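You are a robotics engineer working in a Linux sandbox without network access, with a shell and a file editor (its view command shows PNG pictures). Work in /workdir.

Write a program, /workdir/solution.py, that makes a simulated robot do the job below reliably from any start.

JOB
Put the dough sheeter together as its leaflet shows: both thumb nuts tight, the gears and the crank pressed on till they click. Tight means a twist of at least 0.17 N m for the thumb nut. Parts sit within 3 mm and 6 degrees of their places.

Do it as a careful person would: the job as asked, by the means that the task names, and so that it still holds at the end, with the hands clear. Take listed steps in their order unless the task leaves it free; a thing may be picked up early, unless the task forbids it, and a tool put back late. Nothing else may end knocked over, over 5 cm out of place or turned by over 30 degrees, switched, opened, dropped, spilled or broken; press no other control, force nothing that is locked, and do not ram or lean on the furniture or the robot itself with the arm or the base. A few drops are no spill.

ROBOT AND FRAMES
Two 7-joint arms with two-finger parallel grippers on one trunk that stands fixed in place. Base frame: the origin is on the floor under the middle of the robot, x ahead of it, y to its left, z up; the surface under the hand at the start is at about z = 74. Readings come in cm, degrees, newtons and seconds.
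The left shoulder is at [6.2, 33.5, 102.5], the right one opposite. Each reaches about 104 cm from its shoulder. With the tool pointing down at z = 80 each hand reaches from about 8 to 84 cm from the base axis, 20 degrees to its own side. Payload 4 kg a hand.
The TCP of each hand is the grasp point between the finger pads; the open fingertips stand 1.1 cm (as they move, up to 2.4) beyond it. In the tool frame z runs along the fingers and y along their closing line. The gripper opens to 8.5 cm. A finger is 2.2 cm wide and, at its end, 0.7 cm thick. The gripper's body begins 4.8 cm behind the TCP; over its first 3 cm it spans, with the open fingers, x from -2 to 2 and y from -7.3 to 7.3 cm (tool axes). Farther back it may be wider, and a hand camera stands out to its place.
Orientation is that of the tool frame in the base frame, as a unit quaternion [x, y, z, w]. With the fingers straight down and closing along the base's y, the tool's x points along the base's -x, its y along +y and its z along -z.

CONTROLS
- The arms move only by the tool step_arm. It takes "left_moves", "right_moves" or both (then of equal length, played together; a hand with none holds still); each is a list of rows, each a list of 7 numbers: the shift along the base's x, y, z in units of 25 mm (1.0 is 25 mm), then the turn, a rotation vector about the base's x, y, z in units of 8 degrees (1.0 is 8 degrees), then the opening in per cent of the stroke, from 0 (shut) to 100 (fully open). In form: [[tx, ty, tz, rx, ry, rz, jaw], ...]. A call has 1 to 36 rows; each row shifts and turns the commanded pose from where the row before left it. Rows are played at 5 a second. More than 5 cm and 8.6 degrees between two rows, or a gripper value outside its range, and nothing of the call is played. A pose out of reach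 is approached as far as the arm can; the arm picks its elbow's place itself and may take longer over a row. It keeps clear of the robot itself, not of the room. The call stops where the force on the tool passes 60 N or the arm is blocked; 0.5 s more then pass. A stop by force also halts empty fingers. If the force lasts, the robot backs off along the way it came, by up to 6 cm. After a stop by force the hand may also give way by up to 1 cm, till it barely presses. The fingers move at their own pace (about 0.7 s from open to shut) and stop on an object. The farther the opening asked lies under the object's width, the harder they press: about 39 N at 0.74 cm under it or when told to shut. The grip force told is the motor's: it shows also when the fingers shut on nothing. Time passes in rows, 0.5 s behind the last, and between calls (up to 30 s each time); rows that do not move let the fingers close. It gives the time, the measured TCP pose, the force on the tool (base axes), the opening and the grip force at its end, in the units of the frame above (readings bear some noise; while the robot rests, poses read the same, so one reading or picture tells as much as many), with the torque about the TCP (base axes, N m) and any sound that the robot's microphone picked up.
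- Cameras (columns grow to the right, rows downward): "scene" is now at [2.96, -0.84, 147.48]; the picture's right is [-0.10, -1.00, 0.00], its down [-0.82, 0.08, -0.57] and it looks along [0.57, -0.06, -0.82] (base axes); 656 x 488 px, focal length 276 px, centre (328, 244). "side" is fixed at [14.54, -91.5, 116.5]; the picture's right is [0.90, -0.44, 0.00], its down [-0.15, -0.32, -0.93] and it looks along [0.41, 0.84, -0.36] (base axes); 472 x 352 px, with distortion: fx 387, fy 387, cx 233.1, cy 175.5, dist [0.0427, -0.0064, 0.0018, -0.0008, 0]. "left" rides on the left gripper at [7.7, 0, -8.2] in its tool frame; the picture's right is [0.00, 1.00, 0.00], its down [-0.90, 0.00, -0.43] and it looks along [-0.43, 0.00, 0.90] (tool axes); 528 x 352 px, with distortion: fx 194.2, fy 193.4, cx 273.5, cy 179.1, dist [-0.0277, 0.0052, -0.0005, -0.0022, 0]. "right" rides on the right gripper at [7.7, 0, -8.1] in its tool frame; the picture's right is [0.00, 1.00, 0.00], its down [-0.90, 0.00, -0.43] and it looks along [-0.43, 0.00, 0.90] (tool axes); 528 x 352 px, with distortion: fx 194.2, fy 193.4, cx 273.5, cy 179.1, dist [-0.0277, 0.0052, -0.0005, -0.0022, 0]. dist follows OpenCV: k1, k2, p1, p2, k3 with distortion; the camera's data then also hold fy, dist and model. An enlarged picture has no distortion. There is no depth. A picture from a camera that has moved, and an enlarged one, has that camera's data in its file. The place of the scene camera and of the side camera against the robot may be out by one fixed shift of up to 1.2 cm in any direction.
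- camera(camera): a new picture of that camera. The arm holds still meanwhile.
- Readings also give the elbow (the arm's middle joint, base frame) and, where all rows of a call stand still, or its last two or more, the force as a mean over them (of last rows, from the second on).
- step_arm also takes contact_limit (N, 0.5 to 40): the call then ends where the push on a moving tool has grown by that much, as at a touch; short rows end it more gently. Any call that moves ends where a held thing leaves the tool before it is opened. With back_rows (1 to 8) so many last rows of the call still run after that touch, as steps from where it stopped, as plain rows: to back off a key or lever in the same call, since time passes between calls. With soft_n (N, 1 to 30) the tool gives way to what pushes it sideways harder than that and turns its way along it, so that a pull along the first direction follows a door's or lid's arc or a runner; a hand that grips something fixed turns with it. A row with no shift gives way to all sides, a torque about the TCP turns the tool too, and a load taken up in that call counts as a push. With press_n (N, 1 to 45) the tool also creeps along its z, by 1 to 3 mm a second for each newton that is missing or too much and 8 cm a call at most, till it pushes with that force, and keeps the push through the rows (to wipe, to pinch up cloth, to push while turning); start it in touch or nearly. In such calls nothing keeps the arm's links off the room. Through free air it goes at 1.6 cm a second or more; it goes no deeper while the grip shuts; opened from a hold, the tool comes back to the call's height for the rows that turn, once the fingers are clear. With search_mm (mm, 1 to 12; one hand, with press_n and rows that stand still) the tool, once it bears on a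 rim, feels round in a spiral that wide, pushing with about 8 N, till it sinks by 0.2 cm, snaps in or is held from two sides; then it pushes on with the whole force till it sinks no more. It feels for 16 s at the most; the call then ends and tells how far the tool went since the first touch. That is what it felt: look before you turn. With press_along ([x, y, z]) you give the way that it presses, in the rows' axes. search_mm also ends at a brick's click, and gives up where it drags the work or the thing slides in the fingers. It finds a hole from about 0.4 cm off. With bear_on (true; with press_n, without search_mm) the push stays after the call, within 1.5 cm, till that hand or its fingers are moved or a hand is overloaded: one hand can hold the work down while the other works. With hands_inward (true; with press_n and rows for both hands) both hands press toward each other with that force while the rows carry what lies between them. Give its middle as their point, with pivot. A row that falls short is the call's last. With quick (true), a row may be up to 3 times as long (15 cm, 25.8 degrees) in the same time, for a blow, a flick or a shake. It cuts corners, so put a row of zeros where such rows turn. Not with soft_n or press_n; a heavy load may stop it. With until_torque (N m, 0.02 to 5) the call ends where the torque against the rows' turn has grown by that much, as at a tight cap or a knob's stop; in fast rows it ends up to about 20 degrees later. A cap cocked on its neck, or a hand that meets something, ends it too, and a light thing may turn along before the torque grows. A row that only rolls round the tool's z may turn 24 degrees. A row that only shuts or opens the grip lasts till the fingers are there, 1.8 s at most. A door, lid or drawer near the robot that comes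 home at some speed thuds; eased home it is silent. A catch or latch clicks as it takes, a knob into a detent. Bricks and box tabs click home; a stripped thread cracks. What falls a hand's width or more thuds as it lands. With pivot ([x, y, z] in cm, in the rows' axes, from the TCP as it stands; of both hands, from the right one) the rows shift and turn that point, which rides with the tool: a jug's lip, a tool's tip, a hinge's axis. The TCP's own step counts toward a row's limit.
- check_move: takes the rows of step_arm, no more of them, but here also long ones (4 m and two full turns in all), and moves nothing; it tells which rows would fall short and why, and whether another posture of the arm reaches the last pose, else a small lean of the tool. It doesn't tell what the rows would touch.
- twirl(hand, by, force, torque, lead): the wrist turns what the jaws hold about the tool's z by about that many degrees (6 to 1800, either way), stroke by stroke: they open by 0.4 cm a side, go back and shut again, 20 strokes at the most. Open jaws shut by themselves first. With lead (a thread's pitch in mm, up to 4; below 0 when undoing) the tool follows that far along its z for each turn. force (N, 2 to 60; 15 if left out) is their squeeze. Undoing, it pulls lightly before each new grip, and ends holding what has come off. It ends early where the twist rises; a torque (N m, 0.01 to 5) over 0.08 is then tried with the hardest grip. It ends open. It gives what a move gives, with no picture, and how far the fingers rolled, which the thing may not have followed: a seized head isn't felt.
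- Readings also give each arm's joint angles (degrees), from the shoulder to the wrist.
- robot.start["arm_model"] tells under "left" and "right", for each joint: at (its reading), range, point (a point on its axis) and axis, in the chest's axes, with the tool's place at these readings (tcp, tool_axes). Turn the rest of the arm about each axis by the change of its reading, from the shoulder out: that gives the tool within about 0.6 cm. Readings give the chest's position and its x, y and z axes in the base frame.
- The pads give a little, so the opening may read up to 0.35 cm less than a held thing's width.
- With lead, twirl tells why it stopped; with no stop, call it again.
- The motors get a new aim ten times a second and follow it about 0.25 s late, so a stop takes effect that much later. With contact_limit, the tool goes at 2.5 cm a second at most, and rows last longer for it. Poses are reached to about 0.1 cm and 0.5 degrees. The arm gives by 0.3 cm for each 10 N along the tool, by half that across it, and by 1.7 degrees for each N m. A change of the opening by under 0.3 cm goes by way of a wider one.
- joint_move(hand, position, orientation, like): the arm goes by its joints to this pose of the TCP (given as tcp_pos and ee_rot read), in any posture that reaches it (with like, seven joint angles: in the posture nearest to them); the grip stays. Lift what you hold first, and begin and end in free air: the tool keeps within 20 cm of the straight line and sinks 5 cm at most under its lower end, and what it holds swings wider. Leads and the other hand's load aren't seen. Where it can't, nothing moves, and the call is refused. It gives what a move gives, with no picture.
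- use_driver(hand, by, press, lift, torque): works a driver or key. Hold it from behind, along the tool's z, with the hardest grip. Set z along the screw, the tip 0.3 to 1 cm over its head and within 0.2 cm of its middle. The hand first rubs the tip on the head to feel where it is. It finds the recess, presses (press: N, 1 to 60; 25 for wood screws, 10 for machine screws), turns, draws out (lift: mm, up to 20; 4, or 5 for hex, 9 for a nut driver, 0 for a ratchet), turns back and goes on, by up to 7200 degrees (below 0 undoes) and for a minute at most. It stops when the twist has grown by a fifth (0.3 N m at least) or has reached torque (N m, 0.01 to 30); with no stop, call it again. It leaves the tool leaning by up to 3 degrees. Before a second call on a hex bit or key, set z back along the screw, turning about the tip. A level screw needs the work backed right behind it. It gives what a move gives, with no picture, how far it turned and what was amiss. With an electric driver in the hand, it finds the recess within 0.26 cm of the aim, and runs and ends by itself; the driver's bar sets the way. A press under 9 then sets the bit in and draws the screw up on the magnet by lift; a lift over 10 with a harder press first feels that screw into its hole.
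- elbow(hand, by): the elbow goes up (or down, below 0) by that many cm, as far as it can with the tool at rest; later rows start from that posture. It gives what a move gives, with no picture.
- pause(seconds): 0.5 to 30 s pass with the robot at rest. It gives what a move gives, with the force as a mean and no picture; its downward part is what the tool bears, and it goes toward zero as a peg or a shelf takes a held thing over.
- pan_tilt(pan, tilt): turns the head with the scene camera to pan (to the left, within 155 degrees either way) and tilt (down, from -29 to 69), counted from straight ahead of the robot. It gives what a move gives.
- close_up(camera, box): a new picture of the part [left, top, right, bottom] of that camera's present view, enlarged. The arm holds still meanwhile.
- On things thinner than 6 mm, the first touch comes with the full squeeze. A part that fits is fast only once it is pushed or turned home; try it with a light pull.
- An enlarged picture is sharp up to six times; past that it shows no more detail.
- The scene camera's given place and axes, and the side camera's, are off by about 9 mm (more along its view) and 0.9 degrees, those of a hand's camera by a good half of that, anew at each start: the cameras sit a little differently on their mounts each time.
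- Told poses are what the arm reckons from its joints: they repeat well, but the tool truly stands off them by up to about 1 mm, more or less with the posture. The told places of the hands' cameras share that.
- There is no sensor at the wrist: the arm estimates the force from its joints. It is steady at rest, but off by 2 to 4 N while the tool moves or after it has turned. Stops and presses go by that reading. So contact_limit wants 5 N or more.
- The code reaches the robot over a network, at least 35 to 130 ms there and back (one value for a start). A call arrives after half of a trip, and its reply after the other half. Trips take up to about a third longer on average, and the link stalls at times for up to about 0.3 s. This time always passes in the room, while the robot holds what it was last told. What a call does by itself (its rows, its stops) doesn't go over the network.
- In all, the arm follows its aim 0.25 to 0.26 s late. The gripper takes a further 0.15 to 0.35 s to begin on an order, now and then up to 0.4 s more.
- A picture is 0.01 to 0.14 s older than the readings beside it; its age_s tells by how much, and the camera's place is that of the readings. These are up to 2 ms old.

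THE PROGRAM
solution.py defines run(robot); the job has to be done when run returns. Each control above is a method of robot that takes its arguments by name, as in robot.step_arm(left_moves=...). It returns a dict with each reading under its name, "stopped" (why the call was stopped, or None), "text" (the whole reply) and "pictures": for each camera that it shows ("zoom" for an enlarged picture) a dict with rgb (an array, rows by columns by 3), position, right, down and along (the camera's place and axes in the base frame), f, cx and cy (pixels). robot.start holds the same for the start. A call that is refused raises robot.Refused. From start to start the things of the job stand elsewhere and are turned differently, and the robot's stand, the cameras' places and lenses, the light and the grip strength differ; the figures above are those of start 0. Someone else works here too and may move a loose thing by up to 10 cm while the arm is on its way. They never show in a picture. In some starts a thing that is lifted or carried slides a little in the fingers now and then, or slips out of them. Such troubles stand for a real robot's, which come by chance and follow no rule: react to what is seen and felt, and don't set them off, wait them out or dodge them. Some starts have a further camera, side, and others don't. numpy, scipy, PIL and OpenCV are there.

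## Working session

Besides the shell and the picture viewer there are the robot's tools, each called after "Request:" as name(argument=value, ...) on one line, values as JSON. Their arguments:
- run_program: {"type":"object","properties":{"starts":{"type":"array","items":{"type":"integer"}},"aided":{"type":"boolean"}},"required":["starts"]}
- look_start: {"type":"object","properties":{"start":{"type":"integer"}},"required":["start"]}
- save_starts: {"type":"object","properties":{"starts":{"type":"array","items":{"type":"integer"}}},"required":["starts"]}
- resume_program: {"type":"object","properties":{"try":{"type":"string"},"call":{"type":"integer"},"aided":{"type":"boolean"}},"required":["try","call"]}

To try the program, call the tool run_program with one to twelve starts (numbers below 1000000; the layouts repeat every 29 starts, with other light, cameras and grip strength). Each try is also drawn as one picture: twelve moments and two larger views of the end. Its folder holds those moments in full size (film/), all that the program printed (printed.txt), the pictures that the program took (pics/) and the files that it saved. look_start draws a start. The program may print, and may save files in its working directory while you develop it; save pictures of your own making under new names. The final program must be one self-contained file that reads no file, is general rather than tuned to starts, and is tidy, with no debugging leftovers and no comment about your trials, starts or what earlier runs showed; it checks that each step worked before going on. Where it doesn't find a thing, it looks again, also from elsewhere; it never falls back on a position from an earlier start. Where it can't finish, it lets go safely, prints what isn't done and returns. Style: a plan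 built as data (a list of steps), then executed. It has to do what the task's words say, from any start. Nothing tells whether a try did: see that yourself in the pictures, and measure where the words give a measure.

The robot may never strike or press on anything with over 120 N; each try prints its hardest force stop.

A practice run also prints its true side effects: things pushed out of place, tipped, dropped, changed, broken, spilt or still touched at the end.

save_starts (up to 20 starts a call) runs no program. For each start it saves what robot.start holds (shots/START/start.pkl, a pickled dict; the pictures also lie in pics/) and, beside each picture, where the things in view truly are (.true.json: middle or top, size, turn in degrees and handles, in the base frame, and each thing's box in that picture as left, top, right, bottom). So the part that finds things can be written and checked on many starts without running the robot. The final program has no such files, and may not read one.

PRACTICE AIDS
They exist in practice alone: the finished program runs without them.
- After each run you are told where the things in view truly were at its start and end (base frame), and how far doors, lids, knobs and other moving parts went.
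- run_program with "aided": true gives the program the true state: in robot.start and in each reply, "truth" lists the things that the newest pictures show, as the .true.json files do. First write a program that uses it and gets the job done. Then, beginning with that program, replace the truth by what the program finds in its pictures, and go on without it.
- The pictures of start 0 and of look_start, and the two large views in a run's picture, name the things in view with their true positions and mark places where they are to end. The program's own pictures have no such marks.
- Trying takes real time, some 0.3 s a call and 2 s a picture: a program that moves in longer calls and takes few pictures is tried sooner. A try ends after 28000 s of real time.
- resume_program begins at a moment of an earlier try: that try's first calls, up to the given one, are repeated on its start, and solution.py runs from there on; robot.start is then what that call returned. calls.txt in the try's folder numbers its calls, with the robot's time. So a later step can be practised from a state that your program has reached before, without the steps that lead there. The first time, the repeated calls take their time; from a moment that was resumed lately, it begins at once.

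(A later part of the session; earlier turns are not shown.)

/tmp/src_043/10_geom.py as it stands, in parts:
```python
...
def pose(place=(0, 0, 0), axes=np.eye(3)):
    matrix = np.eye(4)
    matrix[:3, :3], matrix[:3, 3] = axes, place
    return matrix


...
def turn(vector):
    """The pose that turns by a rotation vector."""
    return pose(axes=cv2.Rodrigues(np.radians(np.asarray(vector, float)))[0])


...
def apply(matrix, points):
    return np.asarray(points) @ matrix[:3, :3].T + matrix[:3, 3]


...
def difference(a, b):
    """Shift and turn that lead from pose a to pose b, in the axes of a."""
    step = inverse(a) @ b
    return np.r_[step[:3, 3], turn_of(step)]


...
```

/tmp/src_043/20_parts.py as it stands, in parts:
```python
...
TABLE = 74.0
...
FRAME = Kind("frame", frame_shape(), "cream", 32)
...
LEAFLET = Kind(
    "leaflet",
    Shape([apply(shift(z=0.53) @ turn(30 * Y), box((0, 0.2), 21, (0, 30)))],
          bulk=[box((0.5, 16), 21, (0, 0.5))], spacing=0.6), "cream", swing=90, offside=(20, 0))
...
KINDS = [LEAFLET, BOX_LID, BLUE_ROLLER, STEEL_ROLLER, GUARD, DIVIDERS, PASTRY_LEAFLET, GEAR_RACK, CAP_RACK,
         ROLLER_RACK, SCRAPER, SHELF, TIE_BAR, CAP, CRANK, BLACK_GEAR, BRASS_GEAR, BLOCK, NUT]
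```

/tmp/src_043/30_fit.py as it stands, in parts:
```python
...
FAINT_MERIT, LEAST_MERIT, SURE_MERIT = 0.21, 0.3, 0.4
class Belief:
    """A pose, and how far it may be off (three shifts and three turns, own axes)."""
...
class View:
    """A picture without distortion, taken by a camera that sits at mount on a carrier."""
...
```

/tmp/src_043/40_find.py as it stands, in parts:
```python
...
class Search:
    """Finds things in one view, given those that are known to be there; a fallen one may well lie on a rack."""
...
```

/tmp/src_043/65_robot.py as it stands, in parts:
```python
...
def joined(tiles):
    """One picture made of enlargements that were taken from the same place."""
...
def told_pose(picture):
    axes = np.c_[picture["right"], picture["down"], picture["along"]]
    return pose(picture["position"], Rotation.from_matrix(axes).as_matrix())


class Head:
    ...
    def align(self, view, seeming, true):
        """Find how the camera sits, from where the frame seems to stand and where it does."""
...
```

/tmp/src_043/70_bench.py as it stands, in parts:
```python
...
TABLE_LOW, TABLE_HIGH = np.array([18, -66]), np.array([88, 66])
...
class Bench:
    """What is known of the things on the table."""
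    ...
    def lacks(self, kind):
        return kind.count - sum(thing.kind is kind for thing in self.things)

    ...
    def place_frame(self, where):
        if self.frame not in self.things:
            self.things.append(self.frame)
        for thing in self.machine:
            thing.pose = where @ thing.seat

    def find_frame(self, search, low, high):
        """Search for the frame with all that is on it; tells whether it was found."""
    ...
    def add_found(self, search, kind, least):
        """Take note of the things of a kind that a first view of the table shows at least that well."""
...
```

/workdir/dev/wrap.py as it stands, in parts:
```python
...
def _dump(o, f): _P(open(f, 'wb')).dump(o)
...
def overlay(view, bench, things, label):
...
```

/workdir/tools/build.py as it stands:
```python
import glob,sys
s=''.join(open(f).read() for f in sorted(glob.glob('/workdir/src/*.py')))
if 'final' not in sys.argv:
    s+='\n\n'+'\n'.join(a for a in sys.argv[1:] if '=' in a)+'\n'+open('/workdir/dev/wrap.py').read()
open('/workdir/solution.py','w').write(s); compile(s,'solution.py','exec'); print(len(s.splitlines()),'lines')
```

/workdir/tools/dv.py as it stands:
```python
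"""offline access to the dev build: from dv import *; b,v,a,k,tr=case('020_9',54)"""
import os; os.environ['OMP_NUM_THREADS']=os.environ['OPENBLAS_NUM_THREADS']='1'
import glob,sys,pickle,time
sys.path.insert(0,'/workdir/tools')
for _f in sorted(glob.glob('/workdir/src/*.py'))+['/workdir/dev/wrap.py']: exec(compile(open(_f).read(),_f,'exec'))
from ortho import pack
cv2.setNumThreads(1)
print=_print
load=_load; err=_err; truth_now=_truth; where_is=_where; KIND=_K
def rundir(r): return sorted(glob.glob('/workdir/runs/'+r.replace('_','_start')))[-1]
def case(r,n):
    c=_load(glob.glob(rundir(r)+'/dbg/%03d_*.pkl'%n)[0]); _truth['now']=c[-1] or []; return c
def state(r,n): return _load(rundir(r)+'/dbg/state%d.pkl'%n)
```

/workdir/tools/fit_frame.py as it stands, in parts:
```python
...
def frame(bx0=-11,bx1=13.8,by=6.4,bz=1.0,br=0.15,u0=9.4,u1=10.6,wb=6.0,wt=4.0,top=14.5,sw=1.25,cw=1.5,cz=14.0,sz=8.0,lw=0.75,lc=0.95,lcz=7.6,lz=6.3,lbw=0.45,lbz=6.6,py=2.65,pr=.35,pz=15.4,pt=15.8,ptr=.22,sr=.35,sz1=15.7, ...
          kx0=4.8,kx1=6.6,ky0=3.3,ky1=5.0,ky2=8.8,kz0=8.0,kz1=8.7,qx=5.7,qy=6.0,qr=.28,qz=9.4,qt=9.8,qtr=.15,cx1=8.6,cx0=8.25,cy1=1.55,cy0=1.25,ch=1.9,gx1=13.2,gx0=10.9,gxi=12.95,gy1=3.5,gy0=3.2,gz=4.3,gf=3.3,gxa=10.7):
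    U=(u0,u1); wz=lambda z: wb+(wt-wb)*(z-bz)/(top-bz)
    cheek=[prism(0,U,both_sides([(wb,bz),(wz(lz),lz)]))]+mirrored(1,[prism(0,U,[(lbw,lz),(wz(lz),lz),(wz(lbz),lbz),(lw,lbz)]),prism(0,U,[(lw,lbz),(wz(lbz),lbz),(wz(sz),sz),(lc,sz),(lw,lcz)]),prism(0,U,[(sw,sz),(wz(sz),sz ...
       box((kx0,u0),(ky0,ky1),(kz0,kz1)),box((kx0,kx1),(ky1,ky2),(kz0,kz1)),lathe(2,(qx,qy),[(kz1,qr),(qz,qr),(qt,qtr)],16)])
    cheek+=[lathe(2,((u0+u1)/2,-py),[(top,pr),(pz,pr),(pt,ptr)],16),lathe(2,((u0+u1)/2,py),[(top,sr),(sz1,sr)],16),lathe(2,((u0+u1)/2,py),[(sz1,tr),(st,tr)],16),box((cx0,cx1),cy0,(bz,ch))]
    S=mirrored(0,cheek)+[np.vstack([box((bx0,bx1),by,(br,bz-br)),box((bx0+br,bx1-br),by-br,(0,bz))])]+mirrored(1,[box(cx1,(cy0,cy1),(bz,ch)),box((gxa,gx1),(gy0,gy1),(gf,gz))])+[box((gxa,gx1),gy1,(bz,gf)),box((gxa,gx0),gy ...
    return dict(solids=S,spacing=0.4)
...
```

View /workdir/view/b.png

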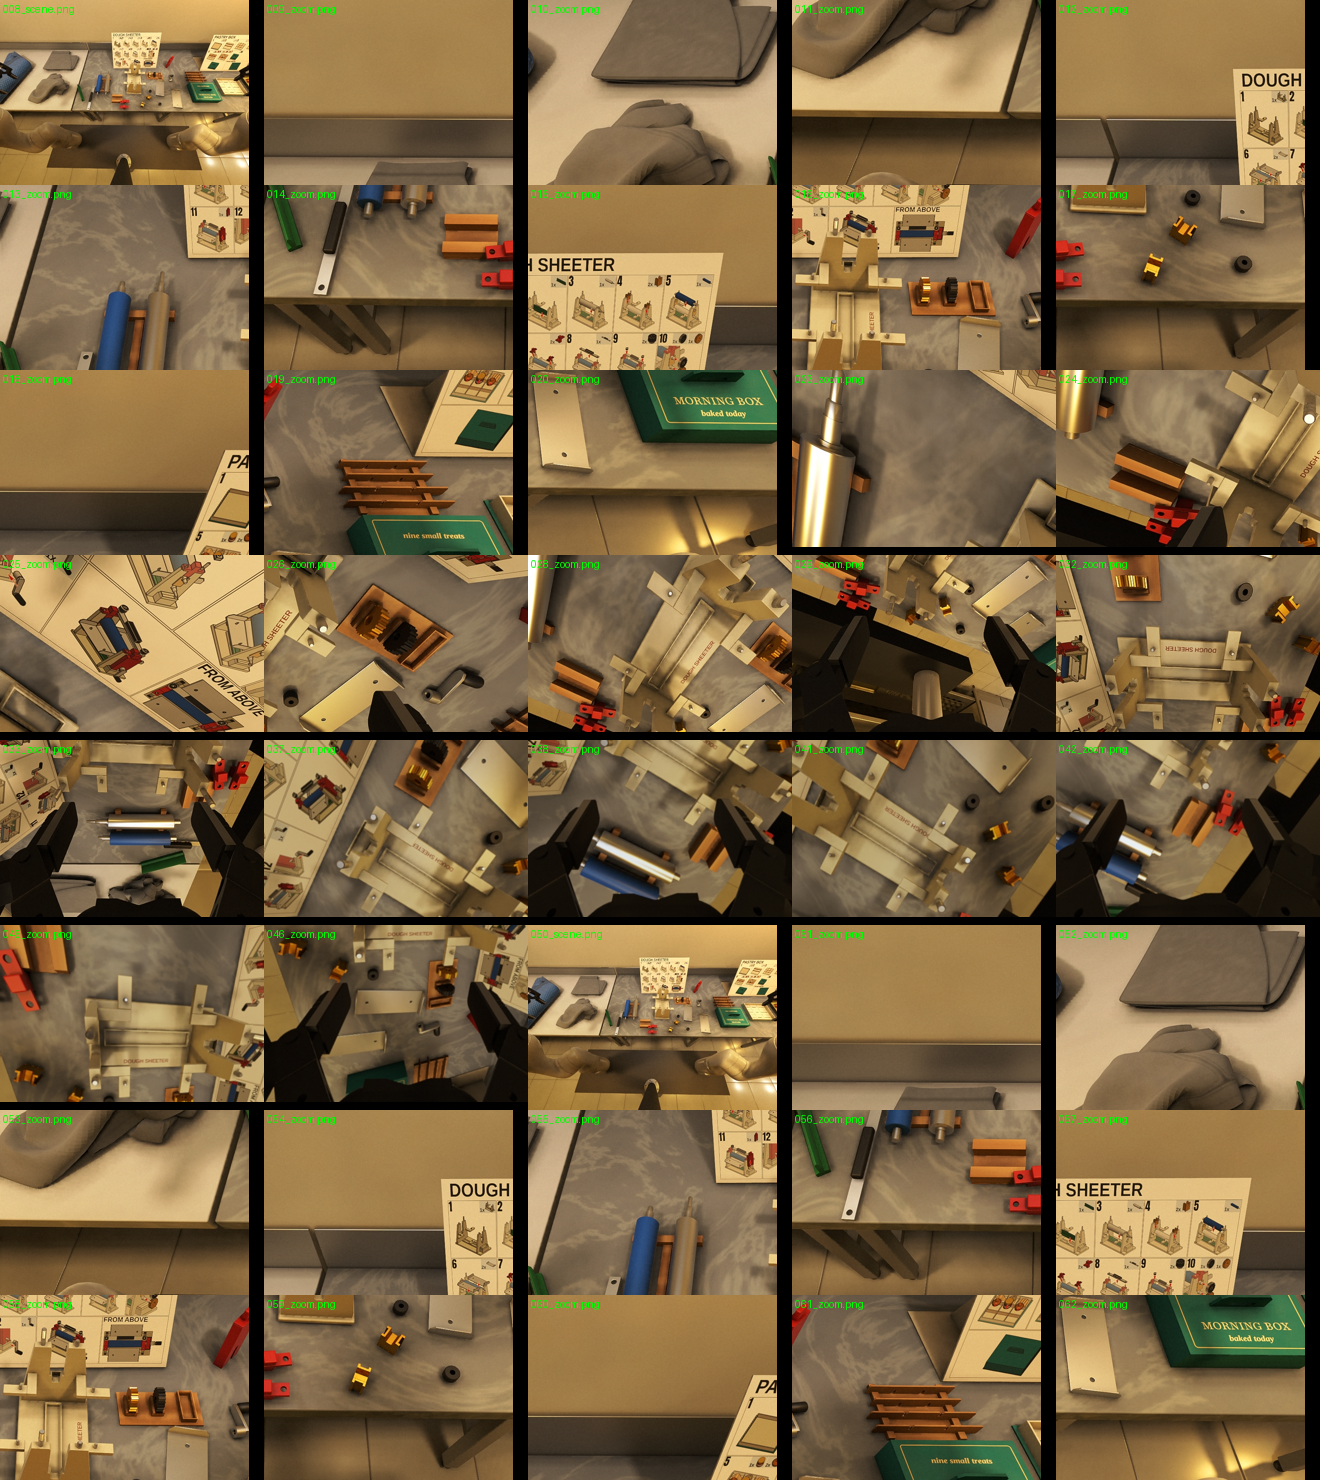

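```bash
cd /workdir && python3 tools/build.py LAST=0 && cat dev/wrap.py | head -150
```

```text
2715 lines
# ---- development wrapper: logs, overlays, saved state ----
import pickle, time, os, traceback, io
np.set_printoptions(precision=2, suppress=True, linewidth=200)
_G = globals(); _log = None; _F = None; _n = [0]; _truth = {}
_TN = {'frame': 'sheeter frame', 'scraper': 'roller scraper', 'crank': 'crank handle'}
def log(*a):
    if _log: print('%6.1f' % _F.link.readings['time'], *a, file=_log, flush=True)
_K = {k.name: k for k in KINDS + [FRAME]}
class _P(pickle.Pickler):
    def persistent_id(s, o):
        if isinstance(o, Kind): return ('kind', o.name)
        if isinstance(o, type) and _G.get(o.__name__) is o and o.__module__ == Kind.__module__: return ('class', o.__name__)
        if _F and o is _F.link.robot: return ('robot', 0)
class _U(pickle.Unpickler):
    robot = None
    def persistent_load(s, p): return _K[p[1]] if p[0] == 'kind' else _G[p[1]] if p[0] == 'class' else s.robot
def _dump(o, f): _P(open(f, 'wb')).dump(o)
def _load(f, robot=None):
    u = _U(open(f, 'rb')); u.robot = robot; return u.load()
def _vget(s): return {k: v for k, v in s.__dict__.items() if k not in ('smooth', 'edge_pixels')}
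def _vset(s, d):
    View.__init__(s, dict(rgb=d['rgb'], f=1, cx=0, cy=0), None, None); s.__dict__.update(d)
View.__getstate__, View.__setstate__ = _vget, _vset
def _err(thing):
    c = [t for t in _truth.get('now', []) if t['name'] == _TN.get(thing.kind.name, thing.kind.name)]
    if not c: return ''
    m = apply(thing.pose, (3.95, 5, 0)) if thing.kind is CRANK else thing.middle
    t = min(c, key=lambda t: np.linalg.norm(m - t['centre']))
    return 'ERR %s tilt %s' % (m - t['centre'], t['tilt'])
def _where(thing):
    w = thing.pose
    return '%s yaw %.1f up %s low %.2f' % (thing.middle, heading(w[:, 0]), w[2, :3], lowest(thing.kind.shape, w) - TABLE)
def overlay(view, bench, things, label):
    im = view.rgb[:, :, ::-1].copy(); sc = max(1, 700 / im.shape[1]); im = cv2.resize(im, None, fx=sc, fy=sc, interpolation=cv2.INTER_CUBIC); sh = []
    for t in things:
        s = Sighting(view, t.kind.shape, [Belief(t.pose)], bench.screens(t)); s.search(0.12); m = s.matches(0.05)[1]
        sh.append((m @ s.lengths, s.lengths.sum()))
        for p, k in zip(s.pixels, m):
            cv2.circle(im, tuple(int(a) for a in np.round(((p + .5) * sc - .5) * 16)), 12, (0, 255, 0) if k > 0.25 else (255, 0, 255), -1, cv2.LINE_AA, 4)
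    a, b = np.sum(sh, 0) if sh else (0, 0)
    cv2.putText(im, '%s %.2f' % (label, a / max(b, 1)), (5, 18), 0, 0.6, (255, 0, 0), 2)
    return im, '%.2f/%.0f' % (a / max(b, 1), b)
def _watch(name):
    inner = getattr(Bench, name)
    def outer(self, view, *a, **k):
        if not _log: return inner(self, view, *a, **k)
        _n[0] += 1; n = _n[0]; t0 = time.process_time()
        _dump((self, view, a, k, _truth.get('now')), 'dbg/%03d_%s.pkl' % (n, name))
        before = self.frame.pose if name == 'track_frame' else a[0].hold if name == 'track_hold' else a[0].pose
        r = inner(self, view, *a, **k); dt = time.process_time() - t0
        t = self.frame if name == 'track_frame' else a[0].held if name == 'track_hold' else a[0]
        if name == 'study':
            (a0, s0), (a1, s1) = [overlay(v, self, [t], '%d %s %s' % (n, name, t.kind.name)) for v in view]
            im, sh = np.hstack([a0, cv2.resize(a1, (a1.shape[1] * a0.shape[0] // a1.shape[0], a0.shape[0]))]), '%.2f/(%s %s)' % (r, s0, s1)
        else: im, sh = overlay(view, self, self.machine if t is self.frame else [t], '%d %s %s' % (n, name, t.kind.name))
        cv2.imwrite('dbg/%03d_%s.jpg' % (n, name), im)
        d = difference(inverse(a[0].hold), inverse(before)) if name == 'track_hold' else difference(before, t.pose)
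        log('  #%d %s %s %s d%s' % (n, name, t.kind.name, sh, d), np.array(r) if name == 'seat_miss' else _where(t) if name in ('settle', 'study') else '', _err(t), '%.1fs' % dt)
        return r
    setattr(Bench, name, outer)
for _m in ('track_frame', 'track_hold', 'settle', 'study', 'seat_miss'): _watch(_m)
_add = Bench.add_found
def _add2(self, search, kind, *a, **k):
    n0 = len(self.things); t0 = time.process_time()
    if _log and not hasattr(search, 'n'):
        _n[0] += 1; search.n = _n[0]; _dump((self, search.view, (kind,) + a, k, _truth.get('now')), 'dbg/%03d_add_found.pkl' % search.n)
    r = _add(self, search, kind, *a, **k)
    if _log:
        log('  #%d found %s' % (search.n, kind.name), *['%s %s' % (t.middle, _err(t)) for t in self.things[n0:]], '%.1fs' % (time.process_time() - t0))
        if kind is KINDS[-1] or self.missed or len(self.machine) > 1: cv2.imwrite('dbg/%03d_add_found.jpg' % search.n, overlay(search.view, self, self.things, '%d seek %s' % (search.n, kind.name))[0])
    return r
Bench.add_found = _add2
_lk = Bench.likeliest
def _lk2(self, view, kind, *a):
    if _log: _n[0] += 1; _dump((self, view, (kind,) + a, {}, _truth.get('now')), 'dbg/%03d_likeliest.pkl' % _n[0])
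    r = _lk(self, view, kind, *a)
    if _log:
        if r: log('  #%d likeliest %s' % (_n[0], kind.name), *['%s %s' % (t.middle, _err(t)) for t in r])
        cv2.imwrite('dbg/%03d_likeliest.jpg' % _n[0], overlay(view, self, r, '%d seek %s' % (_n[0], kind.name))[0])
    return r
Bench.likeliest = _lk2
_ff = Bench.find_frame
def _ff2(self, search, *a):
    if _log: _n[0] += 1; _dump((self, search.view, a, {}, _truth.get('now')), 'dbg/%03d_find_frame.pkl' % _n[0])
    r = _ff(self, search, *a)
    if _log:
        im, sh = overlay(search.view, self, self.machine, '%d frame' % _n[0]); cv2.imwrite('dbg/%03d_find_frame.jpg' % _n[0], im); log('  #%d find_frame' % _n[0], r, sh, _err(self.frame) if r else '')
    return r
Bench.find_frame = _ff2
_call = Link.call
def _call2(self, control, **a):
    try: r = _call(self, control, **a)
    except Setback as e: log('    REFUSED', str(e)[:150], a.get('position')); raise
    self.count = getattr(self, 'count', 0) + 1
    if 'truth' in r and control in ('close_up', 'camera'):
        old = _truth.get('now', []) if _truth.get('n') == self.count - 1 else []
        _truth.update(now=old + r['truth'], n=self.count)
    h = a.get('hand') or ('left' if 'left_moves' in a else 'right' if 'right_moves' in a else None)
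    opts = {k: v for k, v in a.items() if k in ('contact_limit', 'press_n', 'search_mm', 'until_torque', 'by', 'soft_n')}
    if h and (r['stopped'] or r.get('heard') or set(opts) - {'contact_limit'}):
        log('    c%d' % self.count, control, h, opts, r[h + '_tcp_pos'], 'F', r[h + '_wrist_force'], 'T', r[h + '_torque'], 'w', r[h + '_grip_width'], (r['stopped'] or '').split('; the commanded')[0][:150], r.get('heard') or '', r.get('fingers rolled', ''))
        if 'search_mm' in a and _G.get('VERBOSE'): log(r['text'])
    return r
Link.call = _call2
def _trace(cls, name, after):
    inner = getattr(cls, name)
    def outer(self, *a, **k):
        t0 = time.process_time(); r = None
        try:
            r = inner(self, *a, **k); return r
        finally:
            if _log: log(' ', name, after(self, r, *a), '%.1fs' % (time.process_time() - t0))
    setattr(cls, name, outer)
def _tilt(t): return np.degrees(np.arccos(np.clip(-t[2, 2], -1, 1)))
_trace(Fitter, 'route', lambda s, r, t, *a: t.kind.name + (' %s cost %.1f w %.1f tilts %s open %s %s' % (r.hand, r.cost, r.grasp.width, [round(_tilt(v.empty[0])) for v in r.visits], [v.opening for v in r.visits], [b.kind.name for b in r.blockers] or '') if r else ' NONE'))
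_trace(Fitter, 'pick', lambda s, r, t, *a: '%s %s w %.2f' % (t.kind.name, r, s.hand.width))
_trace(Fitter, 'set_down', lambda s, r, *a: str(s.hand.tool[:3, 3]))
_trace(Fitter, 'calibrate', lambda s, r, n: '%s %s frame %s %s' % (n, difference(CAMERA_MOUNT, s.hands[n].mount.pose), _where(s.bench.frame), _err(s.bench.frame)))
_trace(Fitter, 'feel_home', lambda s, r, goal, *a: 'tool-goal in frame %s rot %s' % (s.bench.frame.pose[:3, :3].T @ (s.hand.tool - goal)[:3, 3], s.bench.frame.pose[:3, :3].T @ turn_of(s.hand.tool @ inverse(goal))))
_trace(Fitter, 'tip_merit', lambda s, r, t, w: '%.2f %s' % (r or 0, _err(Thing(t.kind, w))))
_trace(Fitter, 'needed_pushes', lambda s, r: str(r[0]))
_trace(Fitter, 'push_frame', lambda s, r, p: '%s -> %s' % (p, _where(s.bench.frame)))
_trace(Fitter, 'shove', lambda s, r, t: '%s tilt %.0f %s' % (s.hand.name, _tilt(s.hand.tool), _where(t)))
_trace(Fitter, 'hand_over', lambda s, r, g: 'w %.2f' % s.hand.width)
_pick = Fitter.pick; _drop = {}
def _pick2(self, thing, route):
    r = _pick(self, thing, route); step = _drop.get('step')
    if r and step and thing.kind is step.kind:
        hand, rng = self.hand, _drop['rng']; _drop['step'] = None; visit = route.visits[-1]
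        if rng.uniform() < 0.25:
            low = [t for t in visit.loaded if t[2, 3] > visit.loaded[0][2, 3] + 9.5][::-1]; hand.follow(low); hand.way_out = visit.loaded; how = 'lift'
        else:
            f = rng.uniform(0.3, 1.0); t = arm_at(hand.name, hand.joints * (1 - f) + f * joints_for(hand.name, route.visits[0].loaded[-1]))[1]
            hand.travel(t, self.bench.things); how = 'carry %.2f' % f
        hand.follow([hand.aim @ turn(rng.normal(0, 4, 3))]); thing.pose, hand.held = hand.tool @ hand.hold, None
        log('DROP', how, thing.kind.name, hand.tool[:3, 3]); hand.set_jaws(min(hand.width + 2, STROKE))
        raise Missing(thing, 'DROP')
    return r
Fitter.pick = _pick2
_print = print
def print(*a, **k):
    if 'file' not in k: log(*a)
    if 'file' in k or not str(a[0]).startswith(('Done', 'NOT DONE', 'Setback')): _print(*a, **k)
def run(robot):
    global _log, _F
    os.makedirs('dbg', exist_ok=True); _log = open('log.txt', 'w'); first = 0; t0 = time.time(); c0 = time.process_time()
    if _G.get('RESUME'):
        first = RESUME[1]; _F = _load('/workdir/runs/%s/dbg/state%d.pkl' % RESUME, robot)
    else: _F = Fitter(robot)
    ok = True
```

Request:
run_program(starts=[116], aided=true)

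```text
start 116: the program ran to its end; ended at 60 s after 39 calls; force stops 0; side effects: none; picture: runs/046_start116/film.png
truly, at the start (base frame, cm): sheeter frame middle [54.0, -8.3, 82.9], turned -2.0 degrees; roller scraper middle [42.0, 37.3, 75.8], turned 27.0 degrees; steel roller middle [52.5, 15.5, 76.5], turned -90.0 degrees; blue roller middle [51.3, 22.5, 76.5], turned -90.0 degrees; bearing block middle [31.3, -13.9, 75.8], turned -113.0 degrees; bearing cap middle [33.7, 0.0, 76.4], turned -170.0 degrees; feed shelf middle [47.8, -30.8, 75.0], turned -10.0 degrees; bearing block middle [37.9, -19.3, 75.8], turned 143.0 degrees; bearing cap middle [29.2, 0.3, 76.2], turned 1.0 degrees; feed shelf middle [37.8, -42.8, 75.0], turned -7.0 degrees; tie bar middle [38.1, 27.7, 75.1], turned -3.0 degrees; gear guard middle [74.3, -42.7, 80.2], turned -133.0 degrees; thumb nut middle [44.3, -21.6, 74.9], turned 162.0 degrees; thumb nut middle [32.6, -28.0, 74.9], turned 17.0 degrees; brass gear middle [61.6, -22.6, 76.5], turned -180.0 degrees; black gear middle [61.6, -27.4, 76.5], turned -180.0 degrees
truly, at the end (base frame, cm): sheeter frame middle [54.0, -8.3, 82.9], turned -2.0 degrees; roller scraper middle [42.0, 37.3, 75.8], turned 27.0 degrees; steel roller middle [52.5, 15.5, 76.5], turned -90.0 degrees; blue roller middle [51.3, 22.5, 76.5], turned -90.0 degrees; bearing block middle [31.3, -13.9, 75.8], turned -113.0 degrees; bearing cap middle [33.7, 0.0, 76.4], turned -170.0 degrees; feed shelf middle [47.8, -30.8, 75.0], turned -10.0 degrees; bearing block middle [37.9, -19.3, 75.8], turned 143.0 degrees; bearing cap middle [29.2, 0.3, 76.2], turned 1.0 degrees; feed shelf middle [37.8, -42.8, 75.0], turned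 -7.0 degrees; tie bar middle [38.1, 27.7, 75.1], turned -3.0 degrees; gear guard middle [74.3, -42.7, 80.2], turned -133.0 degrees; thumb nut middle [44.3, -21.6, 74.9], turned 162.0 degrees; thumb nut middle [32.6, -28.0, 74.9], turned 17.0 degrees; brass gear middle [61.6, -22.6, 76.5], turned -180.0 degrees; black gear middle [61.6, -27.4, 76.5], turned -180.0 degrees
ALL DONE step 0 sim 60 real 76 cpu 35
```

```bash
cd /workdir && cut -c1-230 runs/046_start116/log.txt; python3 tools/ov.py 046_116 w1400 add_found; sed -n 186,228p src/20_parts.py
```

```text
   0.0 STEP 0 call 0 real 0 cpu 0: find the frame and the parts
  18.4   #1 found leaflet [79.61 -9.99 87.75]  0.5s
  18.4   #2 find_frame True 0.55/410 ERR [ 0.6  -0.18  0.21] tilt 0
  26.2   #3 find_frame True 0.57/392 ERR [ 0.31 -0.1  -0.09] tilt 0
  30.4   #4 find_frame True 0.50/442 ERR [ 0.32 -0.17 -0.  ] tilt 0
  38.0   #5 find_frame True 0.48/445 ERR [-0.17 -0.19 -0.03] tilt 0
  38.0   calibrate right [-0.34 -0.13 -0.03 -0.73  0.26 -0.1 ] frame [54.06 -8.32 82.95] yaw -2.4 up [0. 0. 1.] low 0.00 ERR [ 0.06 -0.02  0.05] tilt 0 4.6s
  48.0   #6 find_frame True 0.48/402 ERR [ 0.43 -0.02  0.03] tilt 0
  50.9   #7 find_frame True 0.48/404 ERR [ 0.37  0.12 -0.  ] tilt 0
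  59.7   #8 find_frame True 0.48/402 ERR [-0.27 -0.   -0.13] tilt 0
  59.7   calibrate left [ 0.15  0.16 -0.02 -0.19  0.25  0.23] frame [54.05 -8.19 82.95] yaw -2.2 up [0. 0. 1.] low 0.00 ERR [0.05 0.11 0.05] tilt 0 3.6s
  59.7   #1 found leaflet [79.12 -9.31 87.37]  0.4s
  59.7   #1 found box lid [ 43.89 -65.5   77.14]  0.3s
  59.7   #1 found blue roller [51.58 22.75 76.07] ERR [ 0.28  0.25 -0.43] tilt 90 0.4s
  59.7   #1 found steel roller [52.56 15.6  76.5 ] ERR [0.06 0.1  0.  ] tilt 90 1.4s
  59.7   #1 found gear guard [ 74.76 -42.69  79.93] ERR [ 0.46  0.01 -0.27] tilt 0 1.0s
  59.7   #1 found divider rack [ 61.64 -65.27  74.28]  0.6s
  59.7   #1 found pastry leaflet [ 76.31 -93.3   87.55]  0.3s
  59.7   #1 found gear rack [ 61.8  -27.92  74.59]  0.6s
  59.7   #1 found cap rack [36.87  6.09 75.19]  0.4s
  59.7   #1 found roller rack [50.62 19.18 74.47]  0.5s
  59.7   #1 found scraper [41.92 37.43 75.77] ERR [-0.08  0.13 -0.03] tilt 0 0.6s
  59.7   #1 found feed shelf [ 37.99 -42.86  74.93] ERR [ 0.19 -0.06 -0.07] tilt 0 [ 48.03 -30.85  74.79] ERR [ 0.23 -0.05 -0.21] tilt 0 2.0s
  59.7   #1 found tie bar [37.9  27.58 75.48] ERR [-0.2  -0.12  0.38] tilt 0 2.0s
  59.7   #1 found bearing cap [29.22  0.31 76.14] ERR [ 0.02  0.01 -0.06] tilt 0 [33.94 -0.11 76.  ] ERR [ 0.24 -0.11 -0.4 ] tilt 10 1.8s
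  59.7   #1 found crank [ 58.88 -42.59  74.92]  2.3s
  59.7   #1 found black gear [ 61.96 -27.34  76.38] ERR [ 0.36  0.06 -0.12] tilt 90 2.3s
  59.7   #1 found brass gear [ 61.92 -22.53  76.36] ERR [ 0.32  0.07 -0.14] tilt 90 1.6s
  59.7   #1 found bearing block [ 38.03 -19.31  75.71] ERR [ 0.13 -0.01 -0.09] tilt 0 [ 31.37 -13.92  75.86] ERR [ 0.07 -0.02  0.06] tilt 0 2.5s
  59.7   #1 found thumb nut [ 32.75 -28.07  74.91] ERR [ 0.15 -0.07  0.01] tilt 0 [ 44.46 -21.65  74.83] ERR [ 0.16 -0.05 -0.07] tilt 0 2.1s
  59.7 END call 39
  59.7 ALL DONE step 0 sim 60 real 76 cpu 35
    "black", 1, ups=(Z, -Z),
    grips=[Grip((4.1, 5, 0), Y, 2.0, (0.65, 0.3)), Grip((1.9, 2.5, 0), X, 0.46, (0.7, 0.4, 0), 3)]
    + spare_grips(Y, 2.0, (0.8, 0, 0)) + spare_grips(X, 2.13, (1.065, 0, 0))
    + spare_grips(Z, 2.0, (0.8, 0, 0), (4.1, 5, 0)))

LEAFLET = Kind(
    "leaflet",
    Shape([apply(shift(z=0.53) @ turn(30 * Y), box((0, 0.2), 21, (0, 30)))],
          bulk=[box((0.5, 16), 21, (0, 0.5))], spacing=0.6), "cream", swing=90, offside=(20, 0))
PASTRY_LEAFLET = replace(LEAFLET, name="pastry leaflet", offside=(10, -120))
BOX_LID = Kind("box lid", Shape([box(8.6, 9.9, (0, 4.8))], bulk=[box(0.5, 4.2, (4.8, 8.2))], spacing=0.5),
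               "teal", symmetries=about(Z, 2))
DIVIDERS = Kind(
    "divider rack",
    Shape([box((x - 0.2, x + 0.2), y, (0.5, 3)) for x, y in ((-4.5, 9.2), (-1.5, 9.2), (1.5, 7.5), (4.5, 7.5))],
          bulk=[box(6.3, 6.5, (0, 1.5))], spacing=0.5, contrast=0.75), "yellow")
ROLLER_RACK = Kind(
    "roller rack",
    Shape([box(5.5, 0.78, (0, 0.5))] + mirrored(0, [
        prism(0, (5.5, 7), both_sides([(3.4, 0), (1.75, 1.4)])),
        *mirrored(1, [prism(0, (5.5, 7), [(3.6, 0), (6.2, 0), (6.2, 1.4), (5.25, 1.4)])])])),
    "yellow", symmetries=about(Z, 2))
CAP_RACK = Kind("cap rack", Shape([box(1.5, 4.26, (0, 0.6))] + mirrored(0, [box((1.5, 3.26), 4.26, (0, 2.94))])),
                "yellow", symmetries=about(Z, 2))
GEAR_RACK = Kind(
    "gear rack",
    Shape([box(3.8, (-8.1, 6.93), (0, 0.34)),
           *[box(2, (y - 0.2, y + 0.2), (0.34, 1.5)) for y in (-0.85, 0.85, 3.95, 5.65)],
           *[box(3.2, (y, y + 0.17), (0.34, 1.2)) for y in (-6.6, -4.37)],
           *mirrored(0, [box((3.03, 3.2), (-6.43, -4.37), (0.34, 1.2))])]), "yellow")

# Where one thing is likely to be, seen from another; the picture has to bear it out.
IN_GEAR_RACK = [shift(0.1, y, 2.52) @ turn(-90 * Z) for y in (0, 4.8)]
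HOMES = {(BLACK_GEAR, GEAR_RACK): IN_GEAR_RACK, (BRASS_GEAR, GEAR_RACK): IN_GEAR_RACK,
         (GEAR_RACK, BLACK_GEAR): [way @ inverse(home) for home in IN_GEAR_RACK for way in about(Z, 2)],
         (STEEL_ROLLER, BLUE_ROLLER): [shift(y=y) @ way for y in (7, -7) for way in about(Z, 2)],
         (ROLLER_RACK, BLUE_ROLLER): [shift(0, y, -2.5) for y in (3.5, -3.5)],
         (PASTRY_LEAFLET, DIVIDERS): [way @ shift(7.1, -28.5) for way in about(Z, 2)]}

# In the order in which they are looked for: what is found explains its part of the picture.
KINDS = [LEAFLET, BOX_LID, BLUE_ROLLER, STEEL_ROLLER, GUARD, DIVIDERS, PASTRY_LEAFLET, GEAR_RACK, CAP_RACK,
         ROLLER_RACK, SCRAPER, SHELF, TIE_BAR, CAP, CRANK, BLACK_GEAR, BRASS_GEAR, BLOCK, NUT]Traceback (most recent call last):
  File "/workdir/tools/ov.py", line 7, in <module>
    if '_' in a: d=sorted(glob.glob('/workdir/runs/%s'%a.replace('_','_start')))[-1]; continue
                   ~~~~~~~~~~~~~~~~~~~~~~~~~~~~~~~~~~~~~~~~~~~~~~~~~~~~~~~~~~~~~^^^^
IndexError: list index out of range
```

View /workdir/view/a.png

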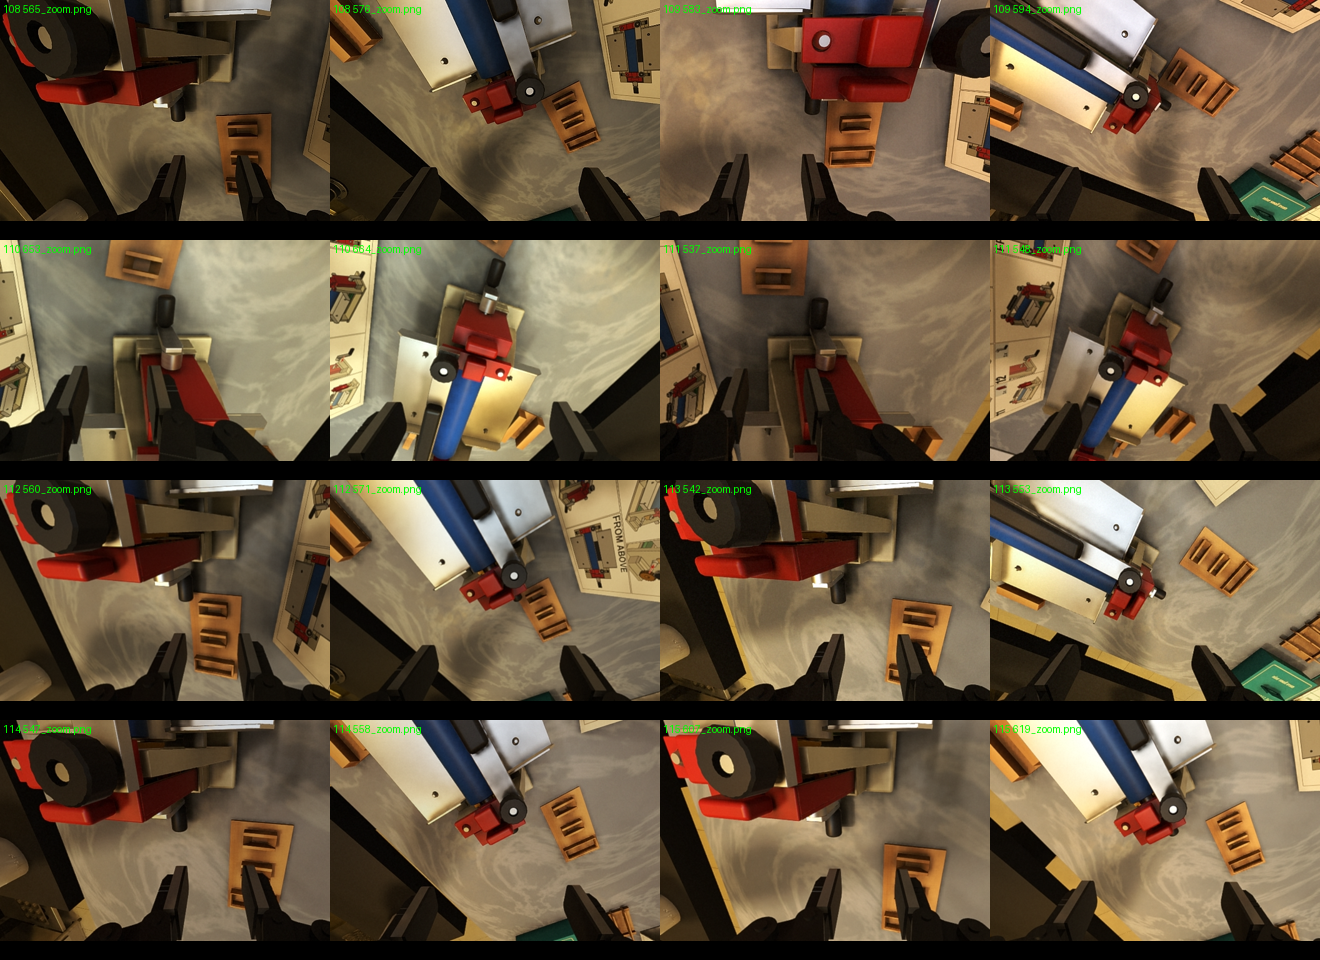

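```bash
cd /workdir && sed -n '/^class Link/,/^class Head/p' src/65_robot.py; head -50 runs/045_start116/calls.txt | tr '\n' ';'; echo; head -40 runs/046_start116/calls.txt | tr '\n' ';'; echo; ls runs/046_start116/pics/*.png | xargs -n1 basename | tr '\n' ' '; ls runs/046_start116/dbg; for n in 009 023 028 032 037 041 045; do cat runs/045_start116/pics/${n}_zoom.json; echo; cat runs/046_start116/pics/${n}_zoom.json; echo; done
```

```text
class Link:
    """The robot's controls, with its latest readings."""

    def __init__(self, robot):
        self.robot, self.readings = robot, dict(robot.start)
        self.lenses, self.sounds = robot.start["pictures"], []

    def call(self, control, **arguments):
        try:
            reply = getattr(self.robot, control)(**arguments)
        except self.robot.Refused as refusal:
            raise Setback(f"{control} was refused: {refusal}") from refusal
        self.readings.update(reply)
        self.sounds += [reply["heard"]] if reply.get("heard") else []
        return reply

    def picture(self, camera, points, focal):
        """A picture of points (in the camera's frame), joined from enlargements at least that sharp."""
        lens = self.lenses[camera]
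        size, centre = np.array(lens["rgb"].shape[1::-1]), np.array([lens["cx"], lens["cy"]])
        pixels = np.clip(points[:, :2] / np.maximum(points[:, 2:], 1) * lens["f"] + centre, 0, size)
        middle, extent = (pixels.min(0) + pixels.max(0)) / 2, np.maximum(np.ptp(pixels, axis=0), size / 6)
        counts = np.ceil(extent / size * focal / lens["f"]).astype(int)
        stride = size * (extent / counts / size).max()
        half = np.minimum(stride + 3, size) / 2
        reach = np.minimum(counts * stride, size) / 2 - stride / 2
        middle = np.clip(middle, reach + stride / 2, size - reach - stride / 2)
        tiles = []
        for place in itertools.product(*map(np.linspace, middle - reach, middle + reach, counts)):
            place = np.clip(place, half, size - half)
            reply = self.call("close_up", camera=camera, box=np.r_[place - half, place + half].tolist())
            tiles.append(reply["pictures"]["zoom"])
        return joined(tiles)


def joined(tiles):
    """One picture made of enlargements that were taken from the same place."""
    focal = tiles[0]["f"]
    corners = np.array([(np.array([(0, 0), tile["rgb"].shape[1::-1]]) - [tile["cx"], tile["cy"]])
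                        * focal / tile["f"] for tile in tiles])
    low, whole = corners[:, 0].min(0), None
    size = np.round(corners[:, 1].max(0) - low).astype(int).tolist()
    for tile, (corner, _) in zip(tiles, corners):
        scale = focal / tile["f"]
        whole = cv2.warpAffine(tile["rgb"], np.c_[scale * np.eye(2), corner - low + (scale - 1) / 2], size, whole,
                               borderMode=cv2.BORDER_REPLICATE if whole is None else cv2.BORDER_TRANSPARENT)
    return dict(tiles[-1], rgb=whole, f=focal, cx=-low[0], cy=-low[1])


def told_pose(picture):
    axes = np.c_[picture["right"], picture["down"], picture["along"]]
    return pose(picture["position"], Rotation.from_matrix(axes).as_matrix())


class Head:
1 1.0 s step_arm;2 2.1 s step_arm;3 11.7 s joint_move;4 17.3 s joint_move;5 18.4 s pan_tilt;6 18.4 s camera;7 18.5 s close_up;8 18.6 s close_up;9 18.6 s close_up;10 18.7 s close_up;11 18.8 s close_up;12 18.8 s close_up;13 18.9 s close_up;14 18.9 s close_up;15 19.0 s close_up;16 19.1 s close_up;17 19.1 s close_up;18 19.2 s close_up;19 27.5 s joint_move;20 27.6 s close_up;21 27.6 s close_up;22 27.7 s close_up;23 27.7 s close_up;24 32.2 s joint_move;25 32.2 s close_up;26 32.3 s close_up;27 39.8 s joint_move;28 39.8 s close_up;29 39.9 s close_up;30 46.1 s joint_move;31 50.5 s joint_move;32 50.5 s close_up;33 50.6 s close_up;34 54.0 s joint_move;35 54.1 s close_up;36 54.1 s close_up;37 65.1 s joint_move;38 65.1 s close_up;39 65.2 s close_up;40 101.3 s joint_move;41 102.4 s pan_tilt;42 102.4 s camera;43 102.5 s close_up;44 102.6 s close_up;45 102.6 s close_up;46 102.7 s close_up;47 102.8 s close_up;48 102.8 s close_up;49 102.9 s close_up;50 102.9 s close_up;
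1 1.0 s step_arm;2 2.1 s step_arm;3 11.7 s joint_move;4 17.3 s joint_move;5 18.4 s pan_tilt;6 18.4 s camera;7 18.5 s close_up;8 18.5 s close_up;9 18.6 s close_up;10 18.6 s close_up;11 18.7 s close_up;12 18.8 s close_up;13 18.8 s close_up;14 18.9 s close_up;15 18.9 s close_up;16 19.0 s close_up;17 19.0 s close_up;18 19.1 s close_up;19 26.2 s joint_move;20 26.2 s close_up;21 26.3 s close_up;22 26.3 s close_up;23 26.4 s close_up;24 30.4 s joint_move;25 30.4 s close_up;26 30.5 s close_up;27 38.0 s joint_move;28 38.0 s close_up;29 38.1 s close_up;30 43.7 s joint_move;31 48.0 s joint_move;32 48.1 s close_up;33 48.1 s close_up;34 50.9 s joint_move;35 51.0 s close_up;36 51.0 s close_up;37 59.7 s joint_move;38 59.7 s close_up;39 59.8 s close_up;
000_left.png 000_right.png 000_scene.png 000_side.png 008_scene.png 009_zoom.png 010_zoom.png 011_zoom.png 012_zoom.png 013_zoom.png 014_zoom.png 015_zoom.png 016_zoom.png 017_zoom.png 018_zoom.png 019_zoom.png 020_zoom.png 023_zoom.png 024_zoom.png 025_zoom.png 026_zoom.png 028_zoom.png 029_zoom.png 032_zoom.png 033_zoom.png 037_zoom.png 038_zoom.png 041_zoom.png 042_zoom.png 045_zoom.png 046_zoom.png 001_add_found.jpg
001_add_found.pkl
002_find_frame.jpg
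002_find_frame.pkl
003_find_frame.jpg
003_find_frame.pkl
004_find_frame.jpg
004_find_frame.pkl
005_find_frame.jpg
005_find_frame.pkl
006_find_frame.jpg
006_find_frame.pkl
007_find_frame.jpg
007_find_frame.pkl
008_find_frame.jpg
008_find_frame.pkl
state0.pkl
state1.pkl
{"position": [2.3, 0.01, 146.78], "right": [0.001, -1.0, 0.0], "down": [-0.8662, -0.0009, -0.4996], "along": [0.4996, 0.0005, -0.8662], "f": 1330.9, "cx": 1279.7, "cy": 996.7, "age_s": 0.119}
{"position": [2.3, 0.0, 146.78], "right": [0.0, -1.0, 0.0], "down": [-0.8662, 0.0, -0.4998], "along": [0.4998, 0.0, -0.8662], "f": 1332.3, "cx": 1280.7, "cy": 997.2, "age_s": 0.135}
{"position": [68.56, -3.48, 106.51], "right": [0.4998, -0.8662, -0.0002], "down": [-0.7468, -0.4311, 0.5065], "along": [-0.4387, -0.253, -0.8623], "f": 527.4, "cx": 519.1, "cy": 501.9, "age_s": 0.142}
{"position": [68.63, -3.51, 106.5], "right": [0.4961, -0.8683, 0.0007], "down": [-0.748, -0.427, 0.508], "along": [-0.4408, -0.2526, -0.8613], "f": 527.4, "cx": 519.9, "cy": 501.9, "age_s": 0.128}
{"position": [56.4, -2.61, 106.52], "right": [0.4986, -0.8667, -0.0006], "down": [-0.7478, -0.4305, 0.5054], "along": [-0.4383, -0.2517, -0.8629], "f": 319.2, "cx": 262.1, "cy": 305.6, "age_s": 0.141}
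{"position": [56.46, -2.64, 106.55], "right": [0.4954, -0.8687, -0.0001], "down": [-0.7491, -0.4272, 0.5063], "along": [-0.4399, -0.2508, -0.8624], "f": 319.1, "cx": 261.8, "cy": 305.5, "age_s": 0.134}
{"position": [53.11, -19.13, 106.51], "right": [-1.0, -0.0015, -0.0002], "down": [-0.0014, 0.8609, 0.5088], "along": [-0.0006, 0.5088, -0.8609], "f": 317.1, "cx": 261.9, "cy": 303.7, "age_s": 0.116}
{"position": [53.04, -19.12, 106.54], "right": [-1.0, -0.0002, 0.0005], "down": [0.0001, 0.8611, 0.5083], "along": [-0.0005, 0.5083, -0.8611], "f": 317.5, "cx": 262.1, "cy": 304.0, "age_s": 0.129}
{"position": [58.84, -8.67, 106.52], "right": [-0.8668, -0.4986, -0.0036], "down": [-0.4904, 0.8511, 0.1873], "along": [-0.0904, 0.1641, -0.9823], "f": 317.8, "cx": 261.7, "cy": 304.2, "age_s": 0.126}
{"position": [58.84, -8.56, 106.47], "right": [-0.8651, -0.5016, -0.0007], "down": [-0.4933, 0.8504, 0.1831], "along": [-0.0912, 0.1587, -0.9831], "f": 317.5, "cx": 262.3, "cy": 304.0, "age_s": 0.123}
{"position": [47.26, -8.11, 106.48], "right": [-0.866, -0.5, -0.0027], "down": [-0.4918, 0.8507, 0.1859], "along": [-0.0907, 0.1623, -0.9826], "f": 318.4, "cx": 260.7, "cy": 304.9, "age_s": 0.133}
{"position": [47.21, -8.08, 106.47], "right": [-0.8646, -0.5024, -0.0004], "down": [-0.4941, 0.8502, 0.1818], "along": [-0.091, 0.1574, -0.9834], "f": 319.1, "cx": 261.6, "cy": 305.5, "age_s": 0.128}
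{"position": [44.04, -2.9, 106.52], "right": [0.9671, 0.0245, 0.2532], "down": [-0.0781, -0.9186, 0.3872], "along": [0.2421, -0.3943, -0.8866], "f": 323.9, "cx": 294.6, "cy": 309.2, "age_s": 0.112}
{"position": [42.42, -8.28, 106.42], "right": [0.4662, 0.8677, 0.1727], "down": [0.7377, -0.489, 0.4657], "along": [0.4884, -0.0897, -0.868], "f": 319.7, "cx": 293.5, "cy": 305.4, "age_s": 0.141}
```

```bash
cd /workdir && cat > tools/resurvey.py <<'EOF'
"""replay the head's part of the survey on a try's own tiles: resurvey.py 045_116 x y yaw"""
import sys; sys.path.insert(0,'/workdir/tools')
from dv import *
import json
def tiles(r,first=0):
    ps=sorted(glob.glob(rundir(r)+'/pics/*.png'),key=lambda p:int(os.path.basename(p).split('_')[0]))
    at=[i for i,p in enumerate(ps) if p.endswith('scene.png') and not os.path.basename(p).startswith('000')][first]
    out=[]
    for p in ps[at+1:]:
        d=json.load(open(p[:-4]+'.json'))
        if d['position'][2]<140: break
        d['rgb']=cv2.imread(p)[:,:,::-1].copy(); out.append(d)
    return joined(out)
def frame_pose(x,y,yaw):
    w=turn(yaw*Z); return pose(np.array([x,y,TABLE])-apply(w,FRAME.shape.middle)*[1,1,0])@w
def head_view(r,x,y,yaw,first=0):
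    pic=tiles(r,first); head=Head(None); view=View(pic,Belief(told_pose(pic)),head.mount)
    bench=Bench(); search=Search(view); bench.add_found(search,LEAFLET,FAINT_MERIT)
    assert bench.find_frame(search,TABLE_LOW,TABLE_HIGH)
    far=bench.frame.pose; bench.place_frame(frame_pose(x,y,yaw)); head.align(view,far,bench.frame.pose)
    bench.things=[bench.frame]; return bench,search,head
if __name__=='__main__':
    bench,search,head=head_view(sys.argv[1],*map(float,sys.argv[2:5]))
    print(difference(np.eye(4),head.mount.pose))
    f=Search.find
    def f2(s,kind,*a,**k):
        r=f(s,kind,*a,**k); print(kind.name,[(round(float(m),2),apply(w,kind.shape.middle)) for m,w in r]); return r
    Search.find=f2
    for least, kind in itertools.product((SURE_MERIT, FAINT_MERIT), KINDS):
        if bench.lacks(kind): bench.add_found(search, kind, SURE_MERIT if kind.grips else least)
    im=overlay(search.view,bench,bench.things,'')[0]; cv2.imwrite('/workdir/view/a.png',cv2.resize(im,None,fx=.55,fy=.55,interpolation=cv2.INTER_AREA))
    _dump((bench,search.view),'/tmp/resurvey.pkl')
EOF
python3 tools/resurvey.py 045_116 54.05 -8.25 -2.3
```

```text
[ 0.81 -0.04 -0.33 -0.47 -0.65 -0.55]
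leaflet [(0.74, array([79.12, -9.44, 87.37]))]
box lid [(0.34, array([ 48.11, -67.03,  75.23]))]
blue roller [(0.5, array([51.68, 22.7 , 76.04]))]
steel roller [(0.8, array([52.62, 15.53, 76.52]))]
gear guard [(0.66, array([ 74.67, -42.8 ,  79.94]))]
divider rack [(0.52, array([ 61.55, -65.41,  74.23]))]
pastry leaflet [(0.39, array([ 77.21, -94.97,  86.27]))]
gear rack [(0.44, array([ 61.45, -27.85,  74.97]))]
cap rack [(0.53, array([36.93,  6.07, 75.16]))]
roller rack [(0.78, array([50.68, 19.11, 74.48]))]
scraper [(0.63, array([42.06, 37.41, 75.74]))]
feed shelf [(0.53, array([ 37.91, -42.88,  74.93])), (0.51, array([ 48.02, -30.93,  74.72]))]
tie bar [(0.64, array([38.  , 27.56, 75.47]))]
bearing cap [(0.64, array([29.24,  0.31, 76.15])), (0.44, array([33.94, -0.14, 76.05]))]
crank [(0.47, array([ 58.81, -42.67,  74.91]))]
black gear [(0.7, array([ 61.6 , -27.28,  76.73]))]
brass gear [(0.48, array([ 61.56, -22.49,  76.75]))]
bearing block [(0.58, array([ 37.98, -19.31,  75.76])), (0.58, array([ 31.36, -13.93,  75.87]))]
thumb nut [(0.75, array([ 32.7 , -28.08,  74.92])), (0.74, array([ 44.42, -21.69,  74.84]))]
box lid [(0.34, array([ 47.84, -68.5 ,  75.78]))]
pastry leaflet [(0.39, array([ 77.21, -94.97,  86.27]))]Traceback (most recent call last):
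  File "/workdir/tools/resurvey.py", line 32, in <module>
    _dump((bench,search.view),'/tmp/resurvey.pkl')
    ^^^^^
NameError: name '_dump' is not defined
```

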